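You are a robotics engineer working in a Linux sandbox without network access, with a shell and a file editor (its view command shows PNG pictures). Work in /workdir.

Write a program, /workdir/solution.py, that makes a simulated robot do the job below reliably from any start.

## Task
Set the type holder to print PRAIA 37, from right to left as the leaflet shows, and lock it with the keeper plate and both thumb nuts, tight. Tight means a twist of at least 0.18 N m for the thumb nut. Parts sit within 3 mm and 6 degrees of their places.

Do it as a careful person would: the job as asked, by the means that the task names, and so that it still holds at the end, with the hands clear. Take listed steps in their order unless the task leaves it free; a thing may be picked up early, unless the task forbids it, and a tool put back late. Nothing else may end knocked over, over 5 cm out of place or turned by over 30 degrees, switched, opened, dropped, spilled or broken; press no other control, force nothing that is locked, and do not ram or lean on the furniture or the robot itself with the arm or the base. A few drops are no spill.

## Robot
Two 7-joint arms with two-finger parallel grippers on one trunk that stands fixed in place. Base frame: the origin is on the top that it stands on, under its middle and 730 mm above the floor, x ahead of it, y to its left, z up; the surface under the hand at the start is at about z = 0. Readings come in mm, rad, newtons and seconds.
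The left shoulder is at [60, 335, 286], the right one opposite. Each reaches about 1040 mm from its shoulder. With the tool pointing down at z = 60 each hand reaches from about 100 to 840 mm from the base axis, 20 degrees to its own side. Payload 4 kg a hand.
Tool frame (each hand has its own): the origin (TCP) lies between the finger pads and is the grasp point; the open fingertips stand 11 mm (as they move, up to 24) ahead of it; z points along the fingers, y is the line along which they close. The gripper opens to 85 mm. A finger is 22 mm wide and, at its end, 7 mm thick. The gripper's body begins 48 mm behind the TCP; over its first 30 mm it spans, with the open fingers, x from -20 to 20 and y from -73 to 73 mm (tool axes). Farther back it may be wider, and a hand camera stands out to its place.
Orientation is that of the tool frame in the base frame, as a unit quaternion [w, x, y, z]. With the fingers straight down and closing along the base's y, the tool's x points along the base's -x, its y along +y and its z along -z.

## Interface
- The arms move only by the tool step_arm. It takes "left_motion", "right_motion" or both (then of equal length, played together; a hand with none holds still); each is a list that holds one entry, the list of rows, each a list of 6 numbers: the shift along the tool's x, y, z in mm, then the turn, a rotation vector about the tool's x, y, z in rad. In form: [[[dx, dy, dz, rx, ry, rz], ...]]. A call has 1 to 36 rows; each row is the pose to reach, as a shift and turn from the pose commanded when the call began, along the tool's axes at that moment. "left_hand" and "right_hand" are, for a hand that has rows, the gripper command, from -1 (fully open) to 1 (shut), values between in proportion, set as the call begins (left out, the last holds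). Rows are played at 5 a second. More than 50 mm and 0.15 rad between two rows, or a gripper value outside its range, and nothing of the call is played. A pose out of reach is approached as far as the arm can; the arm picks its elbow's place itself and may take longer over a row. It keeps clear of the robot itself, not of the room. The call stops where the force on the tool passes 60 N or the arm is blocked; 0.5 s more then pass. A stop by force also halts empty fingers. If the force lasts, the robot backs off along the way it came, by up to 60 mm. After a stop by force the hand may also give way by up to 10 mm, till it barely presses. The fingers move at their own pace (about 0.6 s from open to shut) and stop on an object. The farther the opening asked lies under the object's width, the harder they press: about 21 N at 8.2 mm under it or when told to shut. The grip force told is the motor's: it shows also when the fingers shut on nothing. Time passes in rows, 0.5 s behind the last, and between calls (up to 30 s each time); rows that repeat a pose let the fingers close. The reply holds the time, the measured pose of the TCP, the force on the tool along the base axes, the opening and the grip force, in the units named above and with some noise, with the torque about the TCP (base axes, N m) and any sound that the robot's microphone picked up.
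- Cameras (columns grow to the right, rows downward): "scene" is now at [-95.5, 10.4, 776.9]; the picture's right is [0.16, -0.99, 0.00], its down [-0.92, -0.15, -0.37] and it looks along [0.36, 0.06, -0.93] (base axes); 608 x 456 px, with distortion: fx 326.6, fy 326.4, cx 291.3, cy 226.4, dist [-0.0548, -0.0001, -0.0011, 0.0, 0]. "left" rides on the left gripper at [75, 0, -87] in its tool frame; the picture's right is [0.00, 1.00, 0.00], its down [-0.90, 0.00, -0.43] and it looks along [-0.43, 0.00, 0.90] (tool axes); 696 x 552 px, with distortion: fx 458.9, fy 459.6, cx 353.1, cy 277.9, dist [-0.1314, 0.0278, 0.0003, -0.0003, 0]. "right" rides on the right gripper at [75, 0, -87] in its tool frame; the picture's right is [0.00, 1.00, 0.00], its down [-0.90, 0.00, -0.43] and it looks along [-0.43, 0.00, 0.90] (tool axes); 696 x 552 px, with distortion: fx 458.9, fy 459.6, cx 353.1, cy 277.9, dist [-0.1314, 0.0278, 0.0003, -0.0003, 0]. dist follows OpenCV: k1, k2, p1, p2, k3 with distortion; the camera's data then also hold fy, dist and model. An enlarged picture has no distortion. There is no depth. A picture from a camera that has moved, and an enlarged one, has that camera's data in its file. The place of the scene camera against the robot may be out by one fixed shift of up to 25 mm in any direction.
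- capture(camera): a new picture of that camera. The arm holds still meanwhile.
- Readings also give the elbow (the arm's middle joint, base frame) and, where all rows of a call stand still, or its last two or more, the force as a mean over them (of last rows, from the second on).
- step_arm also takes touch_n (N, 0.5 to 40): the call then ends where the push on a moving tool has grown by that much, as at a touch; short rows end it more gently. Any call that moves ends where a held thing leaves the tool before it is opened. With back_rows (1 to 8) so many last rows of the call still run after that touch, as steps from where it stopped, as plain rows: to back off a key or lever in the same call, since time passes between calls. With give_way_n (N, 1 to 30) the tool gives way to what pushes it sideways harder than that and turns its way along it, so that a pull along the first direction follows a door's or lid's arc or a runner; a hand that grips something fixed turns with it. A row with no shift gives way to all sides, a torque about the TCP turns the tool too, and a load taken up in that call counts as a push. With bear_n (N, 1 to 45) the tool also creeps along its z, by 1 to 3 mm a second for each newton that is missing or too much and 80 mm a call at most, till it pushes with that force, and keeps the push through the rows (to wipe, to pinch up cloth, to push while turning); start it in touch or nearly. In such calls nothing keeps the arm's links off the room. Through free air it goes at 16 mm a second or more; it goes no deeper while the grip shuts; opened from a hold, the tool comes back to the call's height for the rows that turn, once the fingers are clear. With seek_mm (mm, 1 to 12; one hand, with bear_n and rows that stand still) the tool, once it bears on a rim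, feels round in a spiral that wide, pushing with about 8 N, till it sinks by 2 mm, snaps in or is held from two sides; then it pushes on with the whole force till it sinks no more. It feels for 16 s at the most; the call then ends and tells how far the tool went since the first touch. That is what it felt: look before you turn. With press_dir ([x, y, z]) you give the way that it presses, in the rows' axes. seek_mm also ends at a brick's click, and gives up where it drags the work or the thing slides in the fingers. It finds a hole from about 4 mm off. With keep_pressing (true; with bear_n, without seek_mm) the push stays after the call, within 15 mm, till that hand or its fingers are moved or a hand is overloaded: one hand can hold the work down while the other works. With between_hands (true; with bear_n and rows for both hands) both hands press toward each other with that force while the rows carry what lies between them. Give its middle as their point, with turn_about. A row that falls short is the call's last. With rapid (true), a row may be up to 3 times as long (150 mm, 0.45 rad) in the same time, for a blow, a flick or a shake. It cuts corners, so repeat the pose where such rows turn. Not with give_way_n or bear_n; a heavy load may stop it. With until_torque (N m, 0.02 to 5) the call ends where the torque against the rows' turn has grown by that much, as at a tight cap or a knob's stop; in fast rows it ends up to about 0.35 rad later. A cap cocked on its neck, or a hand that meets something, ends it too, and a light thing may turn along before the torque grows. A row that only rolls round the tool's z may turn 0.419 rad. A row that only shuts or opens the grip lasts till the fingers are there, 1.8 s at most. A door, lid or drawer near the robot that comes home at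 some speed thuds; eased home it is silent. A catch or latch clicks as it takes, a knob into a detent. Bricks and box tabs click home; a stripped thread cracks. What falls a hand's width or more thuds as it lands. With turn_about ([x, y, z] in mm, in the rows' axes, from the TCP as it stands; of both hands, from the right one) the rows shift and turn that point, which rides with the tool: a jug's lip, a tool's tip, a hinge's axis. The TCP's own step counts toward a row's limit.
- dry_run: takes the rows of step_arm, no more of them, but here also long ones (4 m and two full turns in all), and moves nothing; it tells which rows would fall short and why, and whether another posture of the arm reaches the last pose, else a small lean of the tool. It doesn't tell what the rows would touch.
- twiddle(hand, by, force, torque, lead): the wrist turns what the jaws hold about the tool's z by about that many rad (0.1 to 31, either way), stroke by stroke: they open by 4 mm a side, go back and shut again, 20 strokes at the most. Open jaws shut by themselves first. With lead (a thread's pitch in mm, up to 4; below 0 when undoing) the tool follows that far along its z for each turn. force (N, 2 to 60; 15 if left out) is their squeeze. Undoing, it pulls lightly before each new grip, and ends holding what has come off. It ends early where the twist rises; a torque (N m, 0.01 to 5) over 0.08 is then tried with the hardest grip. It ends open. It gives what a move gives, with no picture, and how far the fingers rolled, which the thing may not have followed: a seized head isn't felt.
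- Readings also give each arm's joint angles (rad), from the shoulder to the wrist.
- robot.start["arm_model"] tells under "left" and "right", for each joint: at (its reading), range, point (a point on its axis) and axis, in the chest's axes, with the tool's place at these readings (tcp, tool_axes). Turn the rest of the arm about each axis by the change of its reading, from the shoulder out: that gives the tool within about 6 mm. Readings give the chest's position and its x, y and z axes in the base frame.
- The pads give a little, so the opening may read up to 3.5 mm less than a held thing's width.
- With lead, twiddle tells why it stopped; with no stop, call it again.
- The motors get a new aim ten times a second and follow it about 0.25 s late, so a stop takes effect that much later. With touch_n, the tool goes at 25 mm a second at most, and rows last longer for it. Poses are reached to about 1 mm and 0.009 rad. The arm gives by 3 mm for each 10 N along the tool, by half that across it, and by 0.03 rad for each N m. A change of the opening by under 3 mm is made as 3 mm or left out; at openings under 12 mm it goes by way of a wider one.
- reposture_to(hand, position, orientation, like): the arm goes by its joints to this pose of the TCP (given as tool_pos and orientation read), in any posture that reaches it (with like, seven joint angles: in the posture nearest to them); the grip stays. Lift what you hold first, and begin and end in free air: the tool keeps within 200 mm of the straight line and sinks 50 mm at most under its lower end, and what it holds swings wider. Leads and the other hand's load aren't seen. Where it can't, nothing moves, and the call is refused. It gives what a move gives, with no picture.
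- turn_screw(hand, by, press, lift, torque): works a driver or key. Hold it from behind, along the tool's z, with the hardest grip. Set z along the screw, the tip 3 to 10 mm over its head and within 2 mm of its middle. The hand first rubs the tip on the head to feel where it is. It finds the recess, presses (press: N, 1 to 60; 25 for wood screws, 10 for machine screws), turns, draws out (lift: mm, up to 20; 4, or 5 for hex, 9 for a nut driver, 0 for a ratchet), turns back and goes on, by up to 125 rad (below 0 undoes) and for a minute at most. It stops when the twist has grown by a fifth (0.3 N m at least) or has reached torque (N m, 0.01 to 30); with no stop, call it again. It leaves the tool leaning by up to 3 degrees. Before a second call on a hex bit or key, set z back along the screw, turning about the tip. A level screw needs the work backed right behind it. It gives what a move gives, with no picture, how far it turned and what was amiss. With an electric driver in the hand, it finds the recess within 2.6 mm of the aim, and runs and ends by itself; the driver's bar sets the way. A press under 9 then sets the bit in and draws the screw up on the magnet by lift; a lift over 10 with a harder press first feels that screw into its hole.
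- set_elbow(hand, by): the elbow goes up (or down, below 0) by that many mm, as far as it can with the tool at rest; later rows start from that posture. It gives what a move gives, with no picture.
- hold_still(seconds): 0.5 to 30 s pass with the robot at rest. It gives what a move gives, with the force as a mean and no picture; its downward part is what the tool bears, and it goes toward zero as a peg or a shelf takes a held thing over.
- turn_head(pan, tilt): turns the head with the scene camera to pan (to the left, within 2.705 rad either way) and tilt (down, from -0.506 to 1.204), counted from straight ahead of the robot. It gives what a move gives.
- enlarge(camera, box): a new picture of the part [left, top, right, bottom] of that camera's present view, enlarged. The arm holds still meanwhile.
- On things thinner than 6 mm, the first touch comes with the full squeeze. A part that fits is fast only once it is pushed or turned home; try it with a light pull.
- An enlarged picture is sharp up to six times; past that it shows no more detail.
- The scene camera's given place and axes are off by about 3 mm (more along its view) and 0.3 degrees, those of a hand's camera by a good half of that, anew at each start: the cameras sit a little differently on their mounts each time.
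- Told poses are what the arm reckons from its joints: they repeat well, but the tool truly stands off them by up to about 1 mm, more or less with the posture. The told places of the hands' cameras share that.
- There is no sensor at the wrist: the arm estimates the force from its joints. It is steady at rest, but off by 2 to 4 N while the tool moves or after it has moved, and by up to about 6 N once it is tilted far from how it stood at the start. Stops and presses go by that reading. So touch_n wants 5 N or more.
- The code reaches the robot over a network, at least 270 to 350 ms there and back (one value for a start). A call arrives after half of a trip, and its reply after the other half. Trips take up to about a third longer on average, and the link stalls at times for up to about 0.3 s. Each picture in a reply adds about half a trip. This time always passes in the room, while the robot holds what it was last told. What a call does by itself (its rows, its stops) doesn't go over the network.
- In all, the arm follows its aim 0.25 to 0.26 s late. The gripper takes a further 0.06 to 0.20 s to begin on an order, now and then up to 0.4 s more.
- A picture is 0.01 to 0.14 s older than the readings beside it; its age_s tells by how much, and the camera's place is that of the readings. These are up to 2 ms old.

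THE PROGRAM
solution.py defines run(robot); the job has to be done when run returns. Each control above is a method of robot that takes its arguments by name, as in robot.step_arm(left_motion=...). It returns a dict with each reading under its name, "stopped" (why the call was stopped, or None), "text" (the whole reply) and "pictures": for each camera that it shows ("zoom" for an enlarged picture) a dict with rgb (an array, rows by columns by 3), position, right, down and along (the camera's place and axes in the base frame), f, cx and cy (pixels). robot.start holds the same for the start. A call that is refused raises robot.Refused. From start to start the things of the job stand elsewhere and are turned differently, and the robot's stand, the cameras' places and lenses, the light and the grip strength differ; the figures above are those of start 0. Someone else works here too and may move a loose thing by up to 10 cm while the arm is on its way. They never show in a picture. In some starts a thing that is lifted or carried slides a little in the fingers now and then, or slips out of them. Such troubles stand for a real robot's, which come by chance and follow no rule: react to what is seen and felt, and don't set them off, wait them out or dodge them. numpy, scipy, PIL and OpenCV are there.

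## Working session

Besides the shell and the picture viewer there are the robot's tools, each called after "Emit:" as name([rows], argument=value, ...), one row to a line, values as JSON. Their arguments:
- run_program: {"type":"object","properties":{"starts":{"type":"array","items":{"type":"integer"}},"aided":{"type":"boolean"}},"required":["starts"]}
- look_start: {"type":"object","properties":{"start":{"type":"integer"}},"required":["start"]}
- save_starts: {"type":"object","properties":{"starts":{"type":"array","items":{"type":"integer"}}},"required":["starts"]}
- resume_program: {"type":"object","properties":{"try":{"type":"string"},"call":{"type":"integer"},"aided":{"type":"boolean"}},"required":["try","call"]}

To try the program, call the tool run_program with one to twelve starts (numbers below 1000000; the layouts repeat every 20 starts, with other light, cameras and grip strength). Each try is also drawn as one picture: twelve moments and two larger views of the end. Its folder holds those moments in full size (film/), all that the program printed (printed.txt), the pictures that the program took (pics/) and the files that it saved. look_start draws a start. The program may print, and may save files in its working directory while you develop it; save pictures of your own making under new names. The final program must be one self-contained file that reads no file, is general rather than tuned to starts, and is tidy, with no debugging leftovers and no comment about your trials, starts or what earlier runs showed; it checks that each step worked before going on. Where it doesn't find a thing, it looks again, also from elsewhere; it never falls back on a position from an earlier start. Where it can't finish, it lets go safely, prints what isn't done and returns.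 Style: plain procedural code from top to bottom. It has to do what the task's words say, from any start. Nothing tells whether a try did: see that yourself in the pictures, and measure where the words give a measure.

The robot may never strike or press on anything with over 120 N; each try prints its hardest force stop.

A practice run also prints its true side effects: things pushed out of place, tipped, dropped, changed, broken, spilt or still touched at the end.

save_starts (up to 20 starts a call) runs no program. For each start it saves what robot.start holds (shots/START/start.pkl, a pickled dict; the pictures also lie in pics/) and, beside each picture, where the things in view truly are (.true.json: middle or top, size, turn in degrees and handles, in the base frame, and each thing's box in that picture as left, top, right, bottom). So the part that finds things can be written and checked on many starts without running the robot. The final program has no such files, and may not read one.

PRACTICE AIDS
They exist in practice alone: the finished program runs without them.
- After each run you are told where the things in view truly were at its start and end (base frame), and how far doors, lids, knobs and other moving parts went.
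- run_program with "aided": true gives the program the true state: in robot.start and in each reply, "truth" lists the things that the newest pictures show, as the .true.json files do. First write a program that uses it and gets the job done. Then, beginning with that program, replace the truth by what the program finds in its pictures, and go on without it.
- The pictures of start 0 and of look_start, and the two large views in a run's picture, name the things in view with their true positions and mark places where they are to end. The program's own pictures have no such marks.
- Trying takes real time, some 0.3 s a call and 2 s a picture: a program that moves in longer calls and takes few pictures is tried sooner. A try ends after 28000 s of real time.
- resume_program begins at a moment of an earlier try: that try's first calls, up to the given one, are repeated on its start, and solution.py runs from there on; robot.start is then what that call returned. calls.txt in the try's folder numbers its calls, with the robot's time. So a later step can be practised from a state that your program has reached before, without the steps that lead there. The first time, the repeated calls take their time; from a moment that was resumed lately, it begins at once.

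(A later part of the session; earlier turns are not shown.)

```bash
cd /workdir; cat dev/src/3_motion.py dev/src/7_job.py
```

```text
# ---------------------------------------------------------------------------------------------
# Moving the arms
# ---------------------------------------------------------------------------------------------

def tool_pose(w, hand):
    turn = Rotation.from_quat(np.roll(w["now"][hand + "_orientation"], -1))
    return rigid(w["now"][hand + "_tool_pos"], turn.as_rotvec())


def between(a, b, share):
    change = inv(a) @ b
    return a @ rigid(share * change[:3, 3], share * rotvec_of(change))


def rows_to(w, hand, poses):
    changes = [inv(w["aim"][hand]) @ pose for pose in poses]
    return {hand + "_motion": [[np.r_[change[:3, 3], rotvec_of(change)].tolist() for change in changes]]}


def play(w, hand, poses, opening=None, **options):
    """Play poses as rows and keep track of the commanded pose; true if they were played to the end."""
    if opening is not None:
        options[hand + "_hand"] = float(1 - opening / 42.5)
    for rows in np.array_split(np.array(poses), -(-len(poses) // 36)):
        w["now"].update(w["robot"].step_arm(**rows_to(w, hand, rows), **options))
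        log_move(w, hand, rows, options, w["now"])  #DBG
        tool, stopped = tool_pose(w, hand), w["now"]["stopped"]
        if stopped or norm((tool - rows[-1])[:3, 3]) > 15:
            line = [between(a, b, k / 10) for a, b in zip([w["aim"][hand], *rows], rows) for k in range(11)]
            on_line = min(line, key=lambda pose: norm((pose - tool)[:3, 3]))
            w["aim"][hand] = on_line if "on the row's line" in str(stopped) else tool
            return False
        w["aim"][hand] = rows[-1]
    return True


def move(w, hand, waypoints, pace=40.0, opening=None, free=True, **options):
    """Go through waypoints at up to pace mm a row, easing in and out.

    After a move in free air the measured pose corrects the record of the commanded one.
    """
    path = [w["aim"][hand], *waypoints]
    changes = [inv(a) @ b for a, b in zip(path, path[1:])]
    marks = np.cumsum([0] + [max(norm(c[:3, 3]) / pace, norm(rotvec_of(c)) / 0.14, 1e-6) for c in changes])
    count = int(np.ceil(marks[-1] + min(marks[-1], 2)))
    speeds = np.minimum(np.minimum(np.arange(1, count + 1), np.arange(count, 0, -1)), 3)
    places = np.interp(np.cumsum(speeds) / speeds.sum() * marks[-1], marks, np.arange(len(path)))
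    legs = np.minimum(places.astype(int), len(changes) - 1)
    poses = [between(path[leg], path[leg + 1], place - leg) for leg, place in zip(legs, places)]
    arrived = play(w, hand, poses, opening, **options)
    if arrived and free:
        w["aim"][hand] = between(w["aim"][hand], tool_pose(w, hand), 0.5)
    return arrived


def set_jaws(w, hand, opening):
    play(w, hand, [w["aim"][hand]] * 2, opening)


def rise(w, hand, height):
    move(w, hand, [frame(z=height) @ w["aim"][hand]], pace=15)


def polar(hand, tool):
    """A tool pose as bearing and distance of the wrist from the shoulder, height, roll and lean."""
    wrist = tool[:3, 3] - TOOL_LENGTH * tool[:3, 2] - SHOULDER * [1, SIDES[hand], 1]
    bearing = np.arctan2(wrist[1], wrist[0])
    heading = np.arctan2(tool[1, 0] + tool[0, 1], tool[0, 0] - tool[1, 1])
    lean = rotvec_of(tool @ inv(frame(yaw=heading) @ DOWN))
    roll = wrap(SIDES[hand] * (bearing - heading) - ROLL_OFFSET)
    return np.array([bearing, norm(wrist[:2]), tool[2, 3], roll, lean[0], lean[1]])


def from_polar(hand, values):
    bearing, distance, height, roll, *lean = values
    tool = rigid(ANY, (*lean, 0)) @ frame(yaw=bearing - SIDES[hand] * (roll + ROLL_OFFSET)) @ DOWN
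    wrist = SHOULDER[:2] * [1, SIDES[hand]] + distance * np.array([np.cos(bearing), np.sin(bearing)])
    tool[:3, 3] = *(wrist + TOOL_LENGTH * tool[:2, 2]), height
    return tool


def strain(hand, tool):
    """How awkward a pose is for an arm: about 0 at ease, 1 near a limit, infinite out of reach."""
    bearing, distance, height, roll, _, _ = polar(hand, tool)
    lift = height - TOOL_LENGTH * tool[2, 2] - SHOULDER[2]
    span = np.hypot(distance, lift)
    if not (WRIST_REACH[0] < distance and span < WRIST_REACH[1] and abs(roll) < ROLL_LIMIT and abs(bearing) < 1.7):
        return np.inf
    dip = np.arccos((span ** 2 + FOREARM ** 2 - UPPER_ARM ** 2) / (2 * span * FOREARM)) - np.arctan2(lift, distance)
    forearm = [np.cos(dip) * np.cos(bearing), np.cos(dip) * np.sin(bearing), -np.sin(dip)]
    if tool[:3, 2] @ forearm < np.cos(WRIST_BEND):
        return np.inf
    stretch = (2 * span - sum(WRIST_REACH)) / np.ptp(WRIST_REACH)
    across = np.interp(roll, (0, 1), (0, 0.35)) + np.interp(distance, (520, 620), (0, 0.15)) - SIDES[hand] * bearing
    return (roll / ROLL_LIMIT) ** 6 + stretch ** 8 + max(abs(bearing) / 1.6, across / 1.48) ** 10


def obstacles(w, but=None):
    """A search tree of points in everything that stands on the table."""
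    things = [apply(t["pose"], points_of(t["name"])) for t in w["things"] if t is not but and t["state"] != "held"]
    return cKDTree(np.vstack(things + [w["clutter"]]))


def clearance(tree, points, enough):
    return min(tree.query(points, distance_upper_bound=enough)[0].min(), enough)


def hand_room(tree, tool, *openings):
    """How much room a hand has, up to 12 mm; its body is given a wider berth than its fingers."""
    fingers = apply(tool, np.vstack([finger_points(opening) for opening in openings]))
    return min(clearance(tree, fingers, 12.0), clearance(tree, apply(tool, wrist_points()), 16.0) - 4)


def route(w, hand, target):
    """Waypoints round the shoulder to the target, well clear of things.

    They rise early, sink late and swing no farther ahead than they must.
    """
    start, end = polar(hand, w["aim"][hand]), polar(hand, target)
    joint = w["now"][hand + "_joint angles"][6]
    start[3] = joint + wrap(start[3] - joint)
    load = [apply(t["in_hand"], fill(boxes_of(t["name"]), 12.0)) for t in w["things"] if t["state"] == "held"]
    body = np.vstack([fill(finger_boxes(w["now"][hand + "_opening"]), 12.0), wrist_points(), *load])
    berths = ((obstacles(w), PART_BERTH), (cKDTree(w["clutter"]), CLUTTER_BERTH))
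    ahead = max(start[1] * np.cos(start[0]), end[1] * np.cos(end[0]), WRIST_REACH[0] + 30)
    even = np.linspace(0, 1, 25)
    early, late = 1 - (1 - even) ** 3, even ** 3
    options = []
    for lift, rolling in product((0, 20, 45, 80, 130, 190), (even, late, early)):
        values = start + (end - start) * np.c_[even, even, early if end[2] > start[2] else late, rolling, even, even]
        values[:, 1] /= np.maximum(values[:, 1] * np.cos(values[:, 0]) / ahead, 1)
        ceiling = SHOULDER[2] - TOOL_LENGTH + np.sqrt(np.maximum((WRIST_REACH[1] - 15) ** 2 - values[:, 1] ** 2, 0))
        values[:, 2] = np.maximum(values[:, 2], np.minimum(min(start[2], end[2]) + lift, ceiling))
        waypoints = [from_polar(hand, row) for row in values]
        swept = [apply(pose, body) for pose in waypoints]
        lack = sum((1 - clearance(tree, points, berth) / berth) ** 3 for tree, berth in berths for points in swept)
        lack += sum(max(1 - points[:, 2].min() / PART_BERTH, 0) ** 3 for points in swept)
        options.append((lack + lift / 5000, waypoints + [target]))
        if lack < 0.002:
            break
    return min(options, key=lambda option: option[0])[1]


def can_reach(w, hand, waypoints):
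    try:
        reply = w["robot"].dry_run(**rows_to(w, hand, waypoints))
    except w["robot"].Refused as refusal:
        log("   dry run refused:", refusal)  #DBG
        return False
    if "would fall short" in reply["text"]: log("   dry run:", reply["text"][:300])  #DBG
    return "would fall short" not in reply["text"]


def park(w, hand):
    """Swing an arm out to its side, clear of the other arm and of the head camera's view."""
    if hand in w["working"]:
        target = from_polar(hand, (SIDES[hand] * 1.5, 310, 260, 0, 0, 0))
        if not move(w, hand, route(w, hand, target), 48):
            rise(w, hand, 60)
            move(w, hand, route(w, hand, target), 48)
        w["working"].discard(hand)


def take_turn(w, hand):
    for other in w["working"] - {hand}:
        park(w, other)
    w["working"].add(hand)


def travel(w, hand, target, opening=None):
    take_turn(w, hand)
    loaded = any(thing["state"] == "held" for thing in w["things"])
    return move(w, hand, route(w, hand, target), 26 if loaded else 45, opening)


# ---------------------------------------------------------------------------------------------
# Setting the parts
# ---------------------------------------------------------------------------------------------

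@cache
def list_steps():
    """The parts in the leaflet's order, with their places in the holder."""
    steps = []
    for text, left, right in POCKETS:
        for k, name in enumerate(text):
            right -= WIDTHS[name]
            steps.append({"name": name, "place": frame(right + WIDTHS[name] / 2, 0, POCKET_FLOOR),
                          "slack": right - left, "beside": k > 0})
    steps.append({"name": "plate", "place": frame(z=HOLDER_TOP), "beside": False})
    steps += [{"name": "nut", "place": frame(x, 0, HOLDER_TOP + PLATE_TOP), "beside": False} for x in (STUD_X, -STUD_X)]
    return [{**step, "grips": setting_grips(step["name"], step["place"], step["beside"])} for step in steps]


def all_covers(w, plan, pic, but):
    """The boxes of the parts in the holder and of the one in the fingers."""
    thing = plan["thing"]
    return set_covers(w, but) + [(pic["tool"] @ thing["in_hand"], (np.array(low) - 2, np.array(high) + 2))
                                 for low, high in boxes_of(thing["name"])]


def bring_over(w, plan, lookout, hover):
    """Carry the part to hover over the holder, measuring the holder on the way and then the part.

    Gives the holder's pose, or None if the part was lost or the holder isn't where it was.
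    """
    hand, thing, mark = plan["hand"], plan["thing"], landmark(w)
    to_holder = inv(mark["pose"]) @ w["holder"]["pose"]
    if not (holding(w, plan) and travel(w, hand, w["holder"]["pose"] @ lookout @ inv(thing["in_hand"]))):
        return None
    pic = capture(w, hand)
    seen = measure(pic, mark["name"], mark["pose"], 15, STANDING, SMALL_TURNS, all_covers(w, plan, pic, mark))
    if seen is None:
        w["mapped"] = False
        return None
    shift_holder(w, seen @ to_holder)
    if not (move(w, hand, [seen @ to_holder @ hover @ inv(thing["in_hand"])], 20) and holding(w, plan)):
        return None
    pic = capture(w, hand)
    if not check_hold(w, plan, pic):
        return None
    closer, share = best_fit(pic, mark["name"], seen, JUST_SEEN, 1.0, all_covers(w, plan, pic, mark))
    log(f"   holder share {share:.2f} {show(closer)}")  #DBG
    return between(seen, closer, 0.5 if share > 0.6 else 0) @ to_holder


def guide(w, plan, holder, places, pace, **options):
    """Move the held part through poses given in the holder's frame."""
    hold = inv(plan["thing"]["in_hand"])
    done = move(w, plan["hand"], [holder @ place @ hold for place in places], pace, **options)
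    log(f"      part at {show(reached(w, plan, holder))} for {show(places[-1])}")  #DBG
    return done


def reached(w, plan, holder):
    """Where the held part is in the holder's frame, by the arm's reading."""
    return inv(holder) @ tool_pose(w, plan["hand"]) @ plan["thing"]["in_hand"]


def ease_down(w, plan, holder, target, wiggles, press=0.0):
    """Lower the held part to the target, and so far beyond as to feel it seat; wiggle it if it is caught."""
    for size in (0.8, 1.4, 2.2, None):
        guide(w, plan, holder, [frame(z=-press) @ target], 1.5, free=False, touch_n=7)
        height = (reached(w, plan, holder) - target)[2, 3]
        if height < 1.5 or size is None or not holding(w, plan):
            break
        pressed = frame(z=max(height - 2, 0)) @ target
        guide(w, plan, holder, [pressed @ frame(*size * np.array(v)) for v in wiggles] + [pressed], 0.8, free=False)
    return holding(w, plan) and abs(height) < 1.5


def camera_side(plan):
    """Toward which end of the holder the hand camera stands when the part is set."""
    return np.sign((plan["place"] @ plan["hold"])[0, 0])


def in_place(pose, place):
    error = inv(place) @ pose
    log(f"   VERIFY {show(error)}")  #DBG
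    return norm(error[:2, 3]) < 2.2 and abs(error[2, 3]) < 1.5 and norm(rotvec_of(error)) < 0.06


def verify(w, plan, holder):
    """Look whether the part that was let go sits in its place."""
    thing = plan["thing"]
    thing["pose"] = holder @ plan["place"]
    pose = look_at(w, plan["hand"], thing, 5, SMALL_TURNS)
    thing["pose"] = w["holder"]["pose"] @ plan["place"]
    return pose is not None and in_place(pose, holder @ plan["place"])


def set_slug(w, plan, slack):
    """Lower a slug into the pocket, which has that much room to spare, and slide it up to the right."""
    place = plan["place"]
    aside = frame(x=-6) @ place
    lookout = frame(x=30 * camera_side(plan) - place[0, 3], z=42) @ place
    holder = bring_over(w, plan, lookout, frame(z=32) @ aside)
    if holder is None:
        return False
    rim = HOLDER_TOP - POCKET_FLOOR
    entry = frame(x=-min(slack / 2, 2.0)) @ place
    way_down = [frame(z=29) @ aside, frame(z=rim + 3) @ aside, frame(z=rim + 2) @ entry]
    if not (guide(w, plan, holder, way_down, 5, touch_n=8)
            and ease_down(w, plan, holder, frame(z=0.3) @ entry, [(0, 1), (-0.5, -1), (0.5, 0)])):
        return False
    if slack > 4:
        guide(w, plan, holder, [frame(x=0.5, z=0.2) @ place], 1.0, free=False)
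    let_go(w, plan, "set")
    return verify(w, plan, holder)


def set_plate(w, plan):
    place = plan["place"]
    holder = bring_over(w, plan, frame(30 * camera_side(plan), -50, 42) @ place, frame(z=32) @ place)
    wiggles = [(0, 1), (1, 0), (0, -1), (-1, 0), (0, 0, 0, 0.012), (0, 0, 0, -0.012)]
    if not (holder is not None
            and guide(w, plan, holder, [frame(z=STUD_TOP - HOLDER_TOP + 2.5) @ place], 3, touch_n=8)
            and ease_down(w, plan, holder, place, wiggles)):
        return False
    let_go(w, plan, "set")
    return verify(w, plan, holder)


def nut_height(w, hand, seat, guess):
    """How high a nut on its stud stands over its seat, or None if it isn't seen there."""
    pic = enlarge(w, capture(w, hand), apply(seat, (guess + 12) * UP), 24)
    fits = [fit_edges(pic, "nut", seat @ frame(z=height, yaw=turn), ON_STUD, 1.5)
            for height in {guess, 1, 3, 5} for turn in (-0.21, 0, 0.21)]
    pose, share = max(fits, key=lambda fit: fit[1])
    log(f"   nut {show(inv(seat) @ pose)} share {share:.2f}")  #DBG
    return (pose - seat)[2, 3] if share > 0.6 and apart(pose, seat) < 2 else None


def spin(w, plan, turn, twist):
    """Turn the nut between the fingers; gives how far it should have sunk and whether it resisted."""
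    hand = plan["hand"]
    reply = w["robot"].twiddle(hand=hand, by=float(turn), force=20, torque=twist, lead=float(np.sign(turn) * PITCH))
    w["now"].update(reply)
    w["aim"][hand] = tool_pose(w, hand)
    log_move(w, hand, [w["aim"][hand]], {"twiddle": turn, "t": twist, "r": reply.get("fingers rolled", 0)}, reply)  #DBG
    if reply[hand + "_opening"] < plan["opening"] - 3:
        set_jaws(w, hand, plan["opening"])
    return reply.get("fingers rolled", 0) / (2 * np.pi) * PITCH, "torque asked for" in str(reply["stopped"])


def tighten(w, plan, seat):
    """Run a nut down its thread; true once it sits on the plate and has taken the full twist."""
    hand, height, twist = plan["hand"], THREAD, FIRM_TWIST
    for _ in range(10):
        turn = max(height, 0) / PITCH * 2 * np.pi + 3
        last = turn < 19
        sunk, resisted = spin(w, plan, turn, twist) if last else spin(w, plan, 15, RUNNING_TWIST)
        if last and not resisted and height < 0.8:
            twist = LEAST_TWIST
        guess = max(height - sunk, 0)
        if resisted and guess > 3:
            spin(w, plan, -8, FIRM_TWIST)
        height = nut_height(w, hand, seat, guess)
        if height is None:
            rise(w, hand, 30)
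            height = nut_height(w, hand, seat, guess)
        if height is None:
            return False
        if last and resisted and height < 1.2:
            return True
        nut = frame(*seat[:3, 3] + height * UP, yaw_of(w["aim"][hand] @ inv(plan["hold"])))
        move(w, hand, [nut @ plan["hold"]], 4)
    return False


def set_nut(w, plan):
    place = plan["place"]
    back = frame(*-25 * (place @ plan["hold"])[:2, 0], 30)
    holder = bring_over(w, plan, back @ place, frame(z=24) @ place)
    if not (holder is not None
            and guide(w, plan, holder, [frame(z=STUD_TOP + 2.5 - place[2, 3]) @ place], 3, touch_n=8)
            and ease_down(w, plan, holder, frame(z=THREAD) @ place, [(0, 1), (1, 0), (0, -1), (-1, 0)], 3)):
        return False
    tight = tighten(w, plan, holder @ place)
    let_go(w, plan, "set")
    plan["thing"]["pose"] = w["holder"]["pose"] @ place
    return tight


def set_part(w, plan, step):
    if step["name"] == "plate":
        return set_plate(w, plan)
    if step["name"] == "nut":
        return set_nut(w, plan)
    return set_slug(w, plan, step["slack"])


def install(w, step):
    """Get one part into its place, looking again and trying again where something goes amiss."""
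    fruitless = 0
    for _ in range(ATTEMPTS):
        checkpoint(w)  #DBG
        if not w["mapped"]:
            w["mapped"] = take_stock(w, max(fruitless - 1, 0))
        plan = choose_plan(w, step) if w["mapped"] else None
        if plan is None:
            fruitless, w["mapped"] = fruitless + 1, False
            if fruitless > len(HEAD_POSES):
                break
        elif plan["hand"] not in w["calibrated"]:
            w["mapped"] = calibrate(w, plan["hand"])
        elif pick(w, plan):
            sabotage(w, plan)  #DBG
            if plan["place"] is not None:
                if set_part(w, plan, step):
                    return True
                w["failures"].append((plan["hand"], plan["end"], 0.5))
            put_down(w, plan)
    return False


def run(robot):
    w = {"robot": robot, "now": dict(robot.start), "holder": {"name": "holder", "pose": frame(), "state": "set"},
         "things": [], "clutter": robot_points(), "failures": [], "doubted": [], "traces": [], "mapped": False,
         "working": set(SIDES), "calibrated": set(), "mounts": {hand: [] for hand in SIDES},
         "correction": {camera: np.eye(4) for camera in ("scene", *SIDES)}}
    w["aim"] = {hand: tool_pose(w, hand) for hand in SIDES}
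    w = restore(w)  #DBG
    steps = list_steps()
    steps = steps[max(sum(thing["state"] == "set" for thing in w["things"]) - 1, 0):]  #DBG
    while steps and install(w, steps[0]):
        steps = steps[1:]
    for hand in SIDES:
        park(w, hand)
    if steps:
        print("Not done. Still to be set:", ", ".join(step["name"] for step in steps))
    summary(w)  #DBG
```

```bash
cd /workdir; cat dev/src/6_grasp.py
```

```text
# ---------------------------------------------------------------------------------------------
# Choosing a grip and picking a part up
# ---------------------------------------------------------------------------------------------

def grip(tips, width, flaw=0.0):
    """A grip across a width, from the fingertips' pose in the part's frame; "hold" is the tool's."""
    return {"hold": tips @ frame(z=-fingertip(width)), "width": width, "opening": width + 9, "flaw": flaw}


def setting_grips(name, place, beside=False):
    """The grips from above with which a part can be set. The fingers mustn't overlap a slug's neighbour."""
    width, height = {"plate": (2 * PLATE_Y, 1.5), "nut": (2 * NUT_RADIUS, 10.5)}.get(name, (2 * BODY_Y, FOOT_TOP + 3))
    along = WIDTHS[name] / 2 - 12.3 if beside else 0.0
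    headings = np.linspace(0, 2 * np.pi, 10 if name == "nut" else 2, endpoint=False)
    return [{**grip(twin @ frame(along, 0, height, heading) @ DOWN, width), "place": place @ inv(twin)}
            for twin, heading in product(twins(name), headings)]


@cache
def moving_grips(name):
    """The grips from all round a part where the pads get a fair hold; the plate is also taken by a rail."""
    if name == "plate":
        spans = ((-PLATE_Y, PLATE_Y), (-PLATE_Y, -WINDOW_Y), (WINDOW_Y, PLATE_Y))
        return [grip(frame(along, (a + b) / 2, height, heading) @ DOWN, b - a, (abs(along) + abs(a + b)) / 30 + height / 3)
                for along, (a, b), height, heading in product((0, 12, -12, 24, -24), spans, (1.5, 3), (0, np.pi))]
    axes = [frame(yaw=yaw) for yaw in np.radians(range(0, 360, 45 if name == "nut" else 90))]
    axes += [rigid(ANY, (side * np.pi / 2, 0, 0)) for side in (1, -1)]
    grips = []
    for axis, lean in product(axes, np.radians(range(0, 360, 10))):
        centred = middle_of(name) @ axis @ rigid(ANY, (0, lean, 0))
        x, y, z = apply(inv(centred), points_of(name)).T
        for along, depth in product((0, 5, -5, 9, -9), (6, 4, 2, 0, -2, -4)):
            outside = np.maximum(abs(x - along) - 11, z - depth)
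            half = round(y[outside < 2].max(initial=0), 1)
            area = POINT_SPACING ** 2 * np.sum((outside < 0) & (y > half - 0.1))
            if area > 40 and half < 30:
                grips.append(grip(centred @ frame(along, 0, depth), 2 * half, 100 / area + abs(along) / 20))
    return sorted(grips, key=lambda choice: choice["flaw"])


def over_table(pose, choice):
    """Whether a hand with this grip comes from above and stays off the table."""
    tool = pose @ choice["hold"]
    return (lean_of(tool) < 1.15 and apply(tool, wrist_points())[:, 2].min() > 9
            and all(apply(tool, finger_points(choice[gap]))[:, 2].min() > 1 for gap in ("width", "opening")))


def viewpoint(name, tool):
    """From where the hand looks at a part that it is about to grip, or has let go."""
    return tool @ (frame(x=-25, z=-85) if name == "plate" else frame(x=-20, z=-48))


def reach_cost(w, hand, tool):
    """The strain of a pose, raised near those in which the hand has failed before."""
    cost = strain(hand, tool)
    for other, failed, penalty in w["failures"]:
        if other == hand and apart(failed, tool) < 40:
            cost += penalty * max(1 - apart(failed, tool) / 40 - norm(rotvec_of(inv(failed) @ tool)) / 0.5, 0)
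    return cost


def grip_cost(w, hand, name, pose, choice, tree):
    """The lower the better, for ease of reach and room round the hand; infinite where it can't be."""
    tool = pose @ choice["hold"]
    view = viewpoint(name, tool)
    cost = max(reach_cost(w, hand, tool), strain(hand, view))
    if cost > 9:
        return np.inf
    room = min(hand_room(tree, tool, choice["opening"], choice["width"]), hand_room(tree, view, choice["opening"]))
    return cost + np.interp(room, (1.8, 3.5, 12), (5, 2, 0), left=np.inf)


def pick_options(w, thing, pose, grips, tree):
    """The ways to pick a part up from a pose."""
    options = []
    for hand, choice in product(SIDES, [choice for choice in grips if over_table(pose, choice)]):
        tool = pose @ choice["hold"]
        cost = grip_cost(w, hand, thing["name"], pose, choice, tree)
        if cost < 9:
            cost += choice["flaw"] + 2 * lean_of(tool) ** 2 + 0.5 * (hand not in w["working"])
            options.append({**choice, "hand": hand, "tool": tool, "cost": cost, "thing": thing, "spot": pose})
    return options


def plan_direct(w, thing, pose, step, tree):
    """The best way to take a part that stands in this pose straight to its place, or None."""
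    plans = pick_options(w, thing, pose, step["grips"], tree) if stands_on_table(pose) else []
    for plan in plans:
        plan["end"] = w["holder"]["pose"] @ plan["place"] @ plan["hold"]
        plan["cost"] += reach_cost(w, plan["hand"], plan["end"])
        if thing["name"] == "nut":
            plan["cost"] += abs(polar(plan["hand"], plan["end"])[3])
    return min((plan for plan in plans if plan["cost"] < 12), key=lambda plan: plan["cost"], default=None)


def onward_cost(w, thing, pose, step, tree):
    """How hard it is to take a part on from a pose: to its place if it stands, else to stand it up."""
    if stands_on_table(pose):
        plan = plan_direct(w, thing, pose, step, tree)
        return plan["cost"] - 0.8 if plan else np.inf
    righting = (choice for choice in moving_grips(thing["name"])
                if over_table(frame(), choice) and over_table(pose, choice))
    return min((grip_cost(w, hand, thing["name"], pose, choice, tree)
                for hand, choice in product(SIDES, islice(righting, 6))), default=np.inf)


def free_spot(w, plan, stance, step, tree):
    """A pose on the bare table where a part can be put down in a stance and then be gripped well."""
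    thing, spots = plan["thing"], fill([((150, -270, 0), (450, 330, 0))], 30)
    spots = spots[cKDTree(w["table"]).query_ball_point(spots, 24, return_length=True) >= 24]
    merit = np.minimum(tree.query(spots)[0], 70) - 0.08 * norm(spots - thing["pose"][:3, 3], axis=1)
    merit -= 0.2 * np.maximum(230 - spots[:, 0], 0)
    yaws = yaw_of(plan["tool"] @ inv(stance @ plan["hold"])) + np.radians(sorted(range(-180, 180, 30), key=abs))
    for enough, spot, yaw in product((0.8, 2.5), spots[np.argsort(-merit)[:40]], yaws):
        pose = frame(*spot[:2], 0, yaw) @ stance
        if (grip_cost(w, plan["hand"], thing["name"], pose, plan, tree) < enough
                and clearance(tree, apply(pose, points_of(thing["name"])), 12.0) >= 12
                and onward_cost(w, thing, pose, step, tree) < enough):
            return pose
    return None


def plan_move(w, thing, step):
    """A way to bring a part to a free spot, upright if one safe move can do that, or None."""
    tree = obstacles(w, thing)
    options = pick_options(w, thing, thing["pose"], moving_grips(thing["name"]), tree)
    ways = [(plan["cost"] + 2 * lean_of(stance @ plan["hold"]) ** 2 + 3.5 * tilt_of(stance), plan, stance)
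            for plan, stance in product(options, stances(thing["name"])) if over_table(stance, plan)]
    for _, plan, stance in sorted(ways, key=lambda way: way[0])[:40:5]:
        spot = free_spot(w, plan, stance, step, tree)
        if spot is not None:
            return {**plan, "place": None, "spot": spot, "end": spot @ plan["hold"]}
    return None


def plan_pick(w, step):
    """How to pick up a loose part for a step: for its place if that can be done, else for a free spot.

    A fallen part comes before its like, as it may lie in the way.
    """
    things = [thing for thing in w["things"] if thing["name"] == step["name"] and thing["state"] == "loose"]
    fallen = (plan_move(w, thing, step) for thing in things if not stands_on_table(thing["pose"]))
    direct = filter(None, (plan_direct(w, thing, thing["pose"], step, obstacles(w, thing)) for thing in things))
    awkward = (plan_move(w, thing, step) for thing in things if stands_on_table(thing["pose"]))
    return next(filter(None, chain(fallen, sorted(direct, key=lambda plan: plan["cost"]), awkward)), None)


def look_at(w, hand, thing, radius=12, turns=None):
    """Measure a standing part with the hand camera; None if it isn't where it was thought to be."""
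    name, pic = thing["name"], capture(w, hand)
    if name != "plate":
        pic = enlarge(w, pic, apply(thing["pose"], 16 * UP), radius + 16)
    return measure(pic, name, thing["pose"], radius, STANDING, turns, set_covers(w, thing))


def holding(w, plan):
    return w["now"][plan["hand"] + "_opening"] > 4


def approach(plan):
    """From where the hand goes down to a part."""
    thing = plan["thing"]
    return viewpoint(thing["name"], plan["tool"]) if stands_on_table(thing["pose"]) else frame(z=55) @ plan["tool"]


def reachable(w, plan):
    """Ask the arm whether it can go to the part and on to where the part is to go."""
    hand = plan["hand"]
    take_turn(w, hand)
    there = route(w, hand, approach(plan))[1::2] + [plan["tool"]]
    onward = [frame(z=40) @ from_polar(hand, values)
              for values in np.linspace(polar(hand, plan["tool"]), polar(hand, plan["end"]), 12)]
    for waypoints, penalty in ((there, 12), (there + onward + [plan["end"]], 5)):
        if not can_reach(w, hand, waypoints):
            w["failures"].append((hand, waypoints[-1], penalty))
            return False
    return True


def choose_plan(w, step):
    """The best plan that the arm can carry out, or None."""
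    for _ in range(ATTEMPTS):
        plan = plan_pick(w, step)
        if plan is None or reachable(w, plan):
            return plan
    return None


def pick(w, plan):
    """Look at a standing part from close by, grip the part and lift it; true if it is in the fingers."""
    hand, thing = plan["hand"], plan["thing"]
    name, pose = thing["name"], thing["pose"]
    standing = stands_on_table(pose)
    log(f"pick {name} {hand} cost {plan['cost']:.2f} width {plan['width']} flaw {plan['flaw']:.2f} direct {plan['place'] is not None} polar {polar(hand, plan['tool']).round(2).tolist()} to {polar(hand, plan['end']).round(2).tolist()}")  #DBG
    if not travel(w, hand, approach(plan), 85 if name == "plate" else plan["opening"]):
        pose = None
    elif standing:
        pose = look_at(w, hand, thing)
        if pose is None:
            w["doubted"].append(thing)
    if standing and pose is not None:
        turned = abs(wrap(yaw_of(pose) - yaw_of(thing["pose"]))) > 0.35
        pose = thing["pose"] = frame(*pose[:2, 3], max(pose[2, 3], 0), yaw_of(pose))
        if turned:
            return False
    if pose is not None:
        tool = pose @ plan["hold"]
        dip = apply(pose, points_of(name))[:, 2].max() - apply(tool, finger_points(plan["opening"]))[:, 2].min()
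        if (move(w, hand, [frame(z=45) @ tool, frame(z=dip + 8) @ tool], 15, plan["opening"], touch_n=12)
                and move(w, hand, [tool], 5, touch_n=8)):
            set_jaws(w, hand, 0)
            if abs(w["now"][hand + "_opening"] - plan["width"]) < 3.5:
                thing.update(state="held", in_hand=inv(tool_pose(w, hand)) @ pose)
                thing["in_hand"][1, 3] = inv(plan["hold"])[1, 3]
                rise(w, hand, 30)
                return True
            set_jaws(w, hand, plan["opening"])
        rise(w, hand, 45)
    w["failures"].append((hand, plan["tool"], 5))
    w["mapped"] = False
    return False


def check_hold(w, plan, pic):
    """Measure how the part sits in the fingers; false if it is gone or can't be made out."""
    thing = plan["thing"]
    name, guess = thing["name"], pic["tool"] @ thing["in_hand"]
    if name != "plate":
        pic = enlarge(w, pic, apply(guess, 16 * UP), 24)
    pose = measure(pic, name, guess, 6, IN_FINGERS, SMALL_TURNS)
    if pose is None:
        return False
    log(f"   in hand change {show(inv(guess) @ pose)} opening {w['now'][plan['hand'] + '_opening']}")  #DBG
    thing["in_hand"] = inv(pic["tool"]) @ pose
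    return True


def let_go(w, plan, state):
    """Open the fingers and draw back to where the part can be looked at."""
    hand, thing = plan["hand"], plan["thing"]
    thing.update(state=state, pose=tool_pose(w, hand) @ thing["in_hand"])
    set_jaws(w, hand, plan["opening"])
    tool = w["aim"][hand]
    move(w, hand, [frame(z=30) @ tool, viewpoint(thing["name"], tool)], 15, plan["opening"])


def put_down(w, plan):
    """Lay the held part on the plan's spot, to be gripped anew; where it has been lost, note that."""
    hand, thing = plan["hand"], plan["thing"]
    tool = plan["spot"] @ inv(thing["in_hand"])
    log(f"put down at {show(plan['spot'])}")  #DBG
    if plan["place"] is not None:
        rise(w, hand, 30)
    if thing["state"] == "held" and holding(w, plan):
        arrived = travel(w, hand, frame(z=30) @ tool) and move(w, hand, [frame(z=8) @ tool], 5, touch_n=8)
        if holding(w, plan):
            lowest = apply(w["aim"][hand] @ thing["in_hand"], points_of(thing["name"]))[:, 2].min()
            move(w, hand, [frame(z=-lowest - 1.5) @ w["aim"][hand]], 2, free=False, touch_n=7)
            move(w, hand, [frame(z=0.7) @ w["aim"][hand]], 2, free=False)
            kept = holding(w, plan)
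            let_go(w, plan, "loose")
            if arrived and kept and stands_on_table(plan["spot"]):
                thing["pose"] = plan["spot"]
                return
    log("LOST")  #DBG
    if thing["state"] == "held":
        thing["pose"] = tool_pose(w, hand) @ thing["in_hand"]
    thing["state"] = "loose"
    w["mapped"] = False
```

```bash
cd /workdir; grep -n "t285.6\|t286.7\|t10.9 \|t14.7" runs/021_start15/log.txt | cut -c1-1500; grep -n "pick R" runs/021_start15/log.txt
```

```text
3:      > t10.9 r n18 [] at [226.2, -608.6, 274.4] err [144.3, 30.6, 14.4] F [1.0, 0.1, 0.0] o 85.2 g 0.1 j7 0.016  TEXT clock: 10.9 left_tool_pos: [81.7, 639.8, 260.7] left_orientation: [0.002, 0.877, 0.48, 0.001] left_wrist_force: [0.7, 1.0, -0.4] left_moment: [-0.18, 0.08, -0.07] left_opening: 85.2 left_gripper_force: 0.1 left_joint angles: [-0.983, 0.058, 0.56, 1.967, -0.038
5:      > t14.7 r n7 [] at [189.2, -623.3, 334.2] err [107.3, 15.9, 74.2] F [1.7, -0.1, 0.1] o 85.2 g 0.1 j7 -0.033  TEXT clock: 14.7 left_tool_pos: [81.7, 639.8, 260.6] left_orientation: [0.002, 0.877, 0.48, 0.001] left_wrist_force: [0.5, 1.1, -0.4] left_moment: [-0.21, 0.06, -0.07] left_opening: 85.2 left_gripper_force: 0.2 left_joint angles: [-0.983, 0.059, 0.56, 1.965, -0.038
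132:      > t285.6 l n27 [] at [111.8, -177.6, 134.2] err [-217.9, -177.1, 42.9] F [0.3, -0.8, -1.6] o 20.0 g 42.8 j7 0.019  TEXT clock: 285.6 left_tool_pos: [111.8, -177.6, 134.2] left_orientation: [-0.001, 0.761, -0.649, -0.001] left_wrist_force: [0.3, -0.8, -1.6] left_moment: [0.07, 0.02, -0.07] left_opening: 20.0 left_gripper_force: 42.8 left_joint angles: [1.543, 0.642, 0.122, 1.536
134:      > t286.7 l n4 [] at [111.8, -177.6, 133.7] err [0.0, -0.0, -30.5] F [0.2, -0.7, -1.6] o 20.0 g 42.9 j7 0.019  TEXT clock: 286.7 left_tool_pos: [111.8, -177.6, 133.7] left_orientation: [-0.001, 0.761, -0.649, -0.001] left_wrist_force: [0.2, -0.7, -1.6] left_moment: [0.07, -0.01, -0.07] left_opening: 20.0 left_gripper_force: 42.9 left_joint angles: [1.543, 0.642, 0.122, 1.53
125:pick R left cost 0.96 width 20.0 flaw 0.00 direct True polar [-1.47, 510.75, 35.33, -0.55, 0.0, 0.0] to [-0.9, 432.4, 49.33, 0.21, 0.0, 0.0]
156:pick R left cost 1.95 width 20.0 flaw 0.00 direct True polar [-1.47, 511.21, 35.33, -0.55, 0.0, 0.0] to [-0.9, 432.08, 49.33, 0.21, 0.0, 0.0]
```

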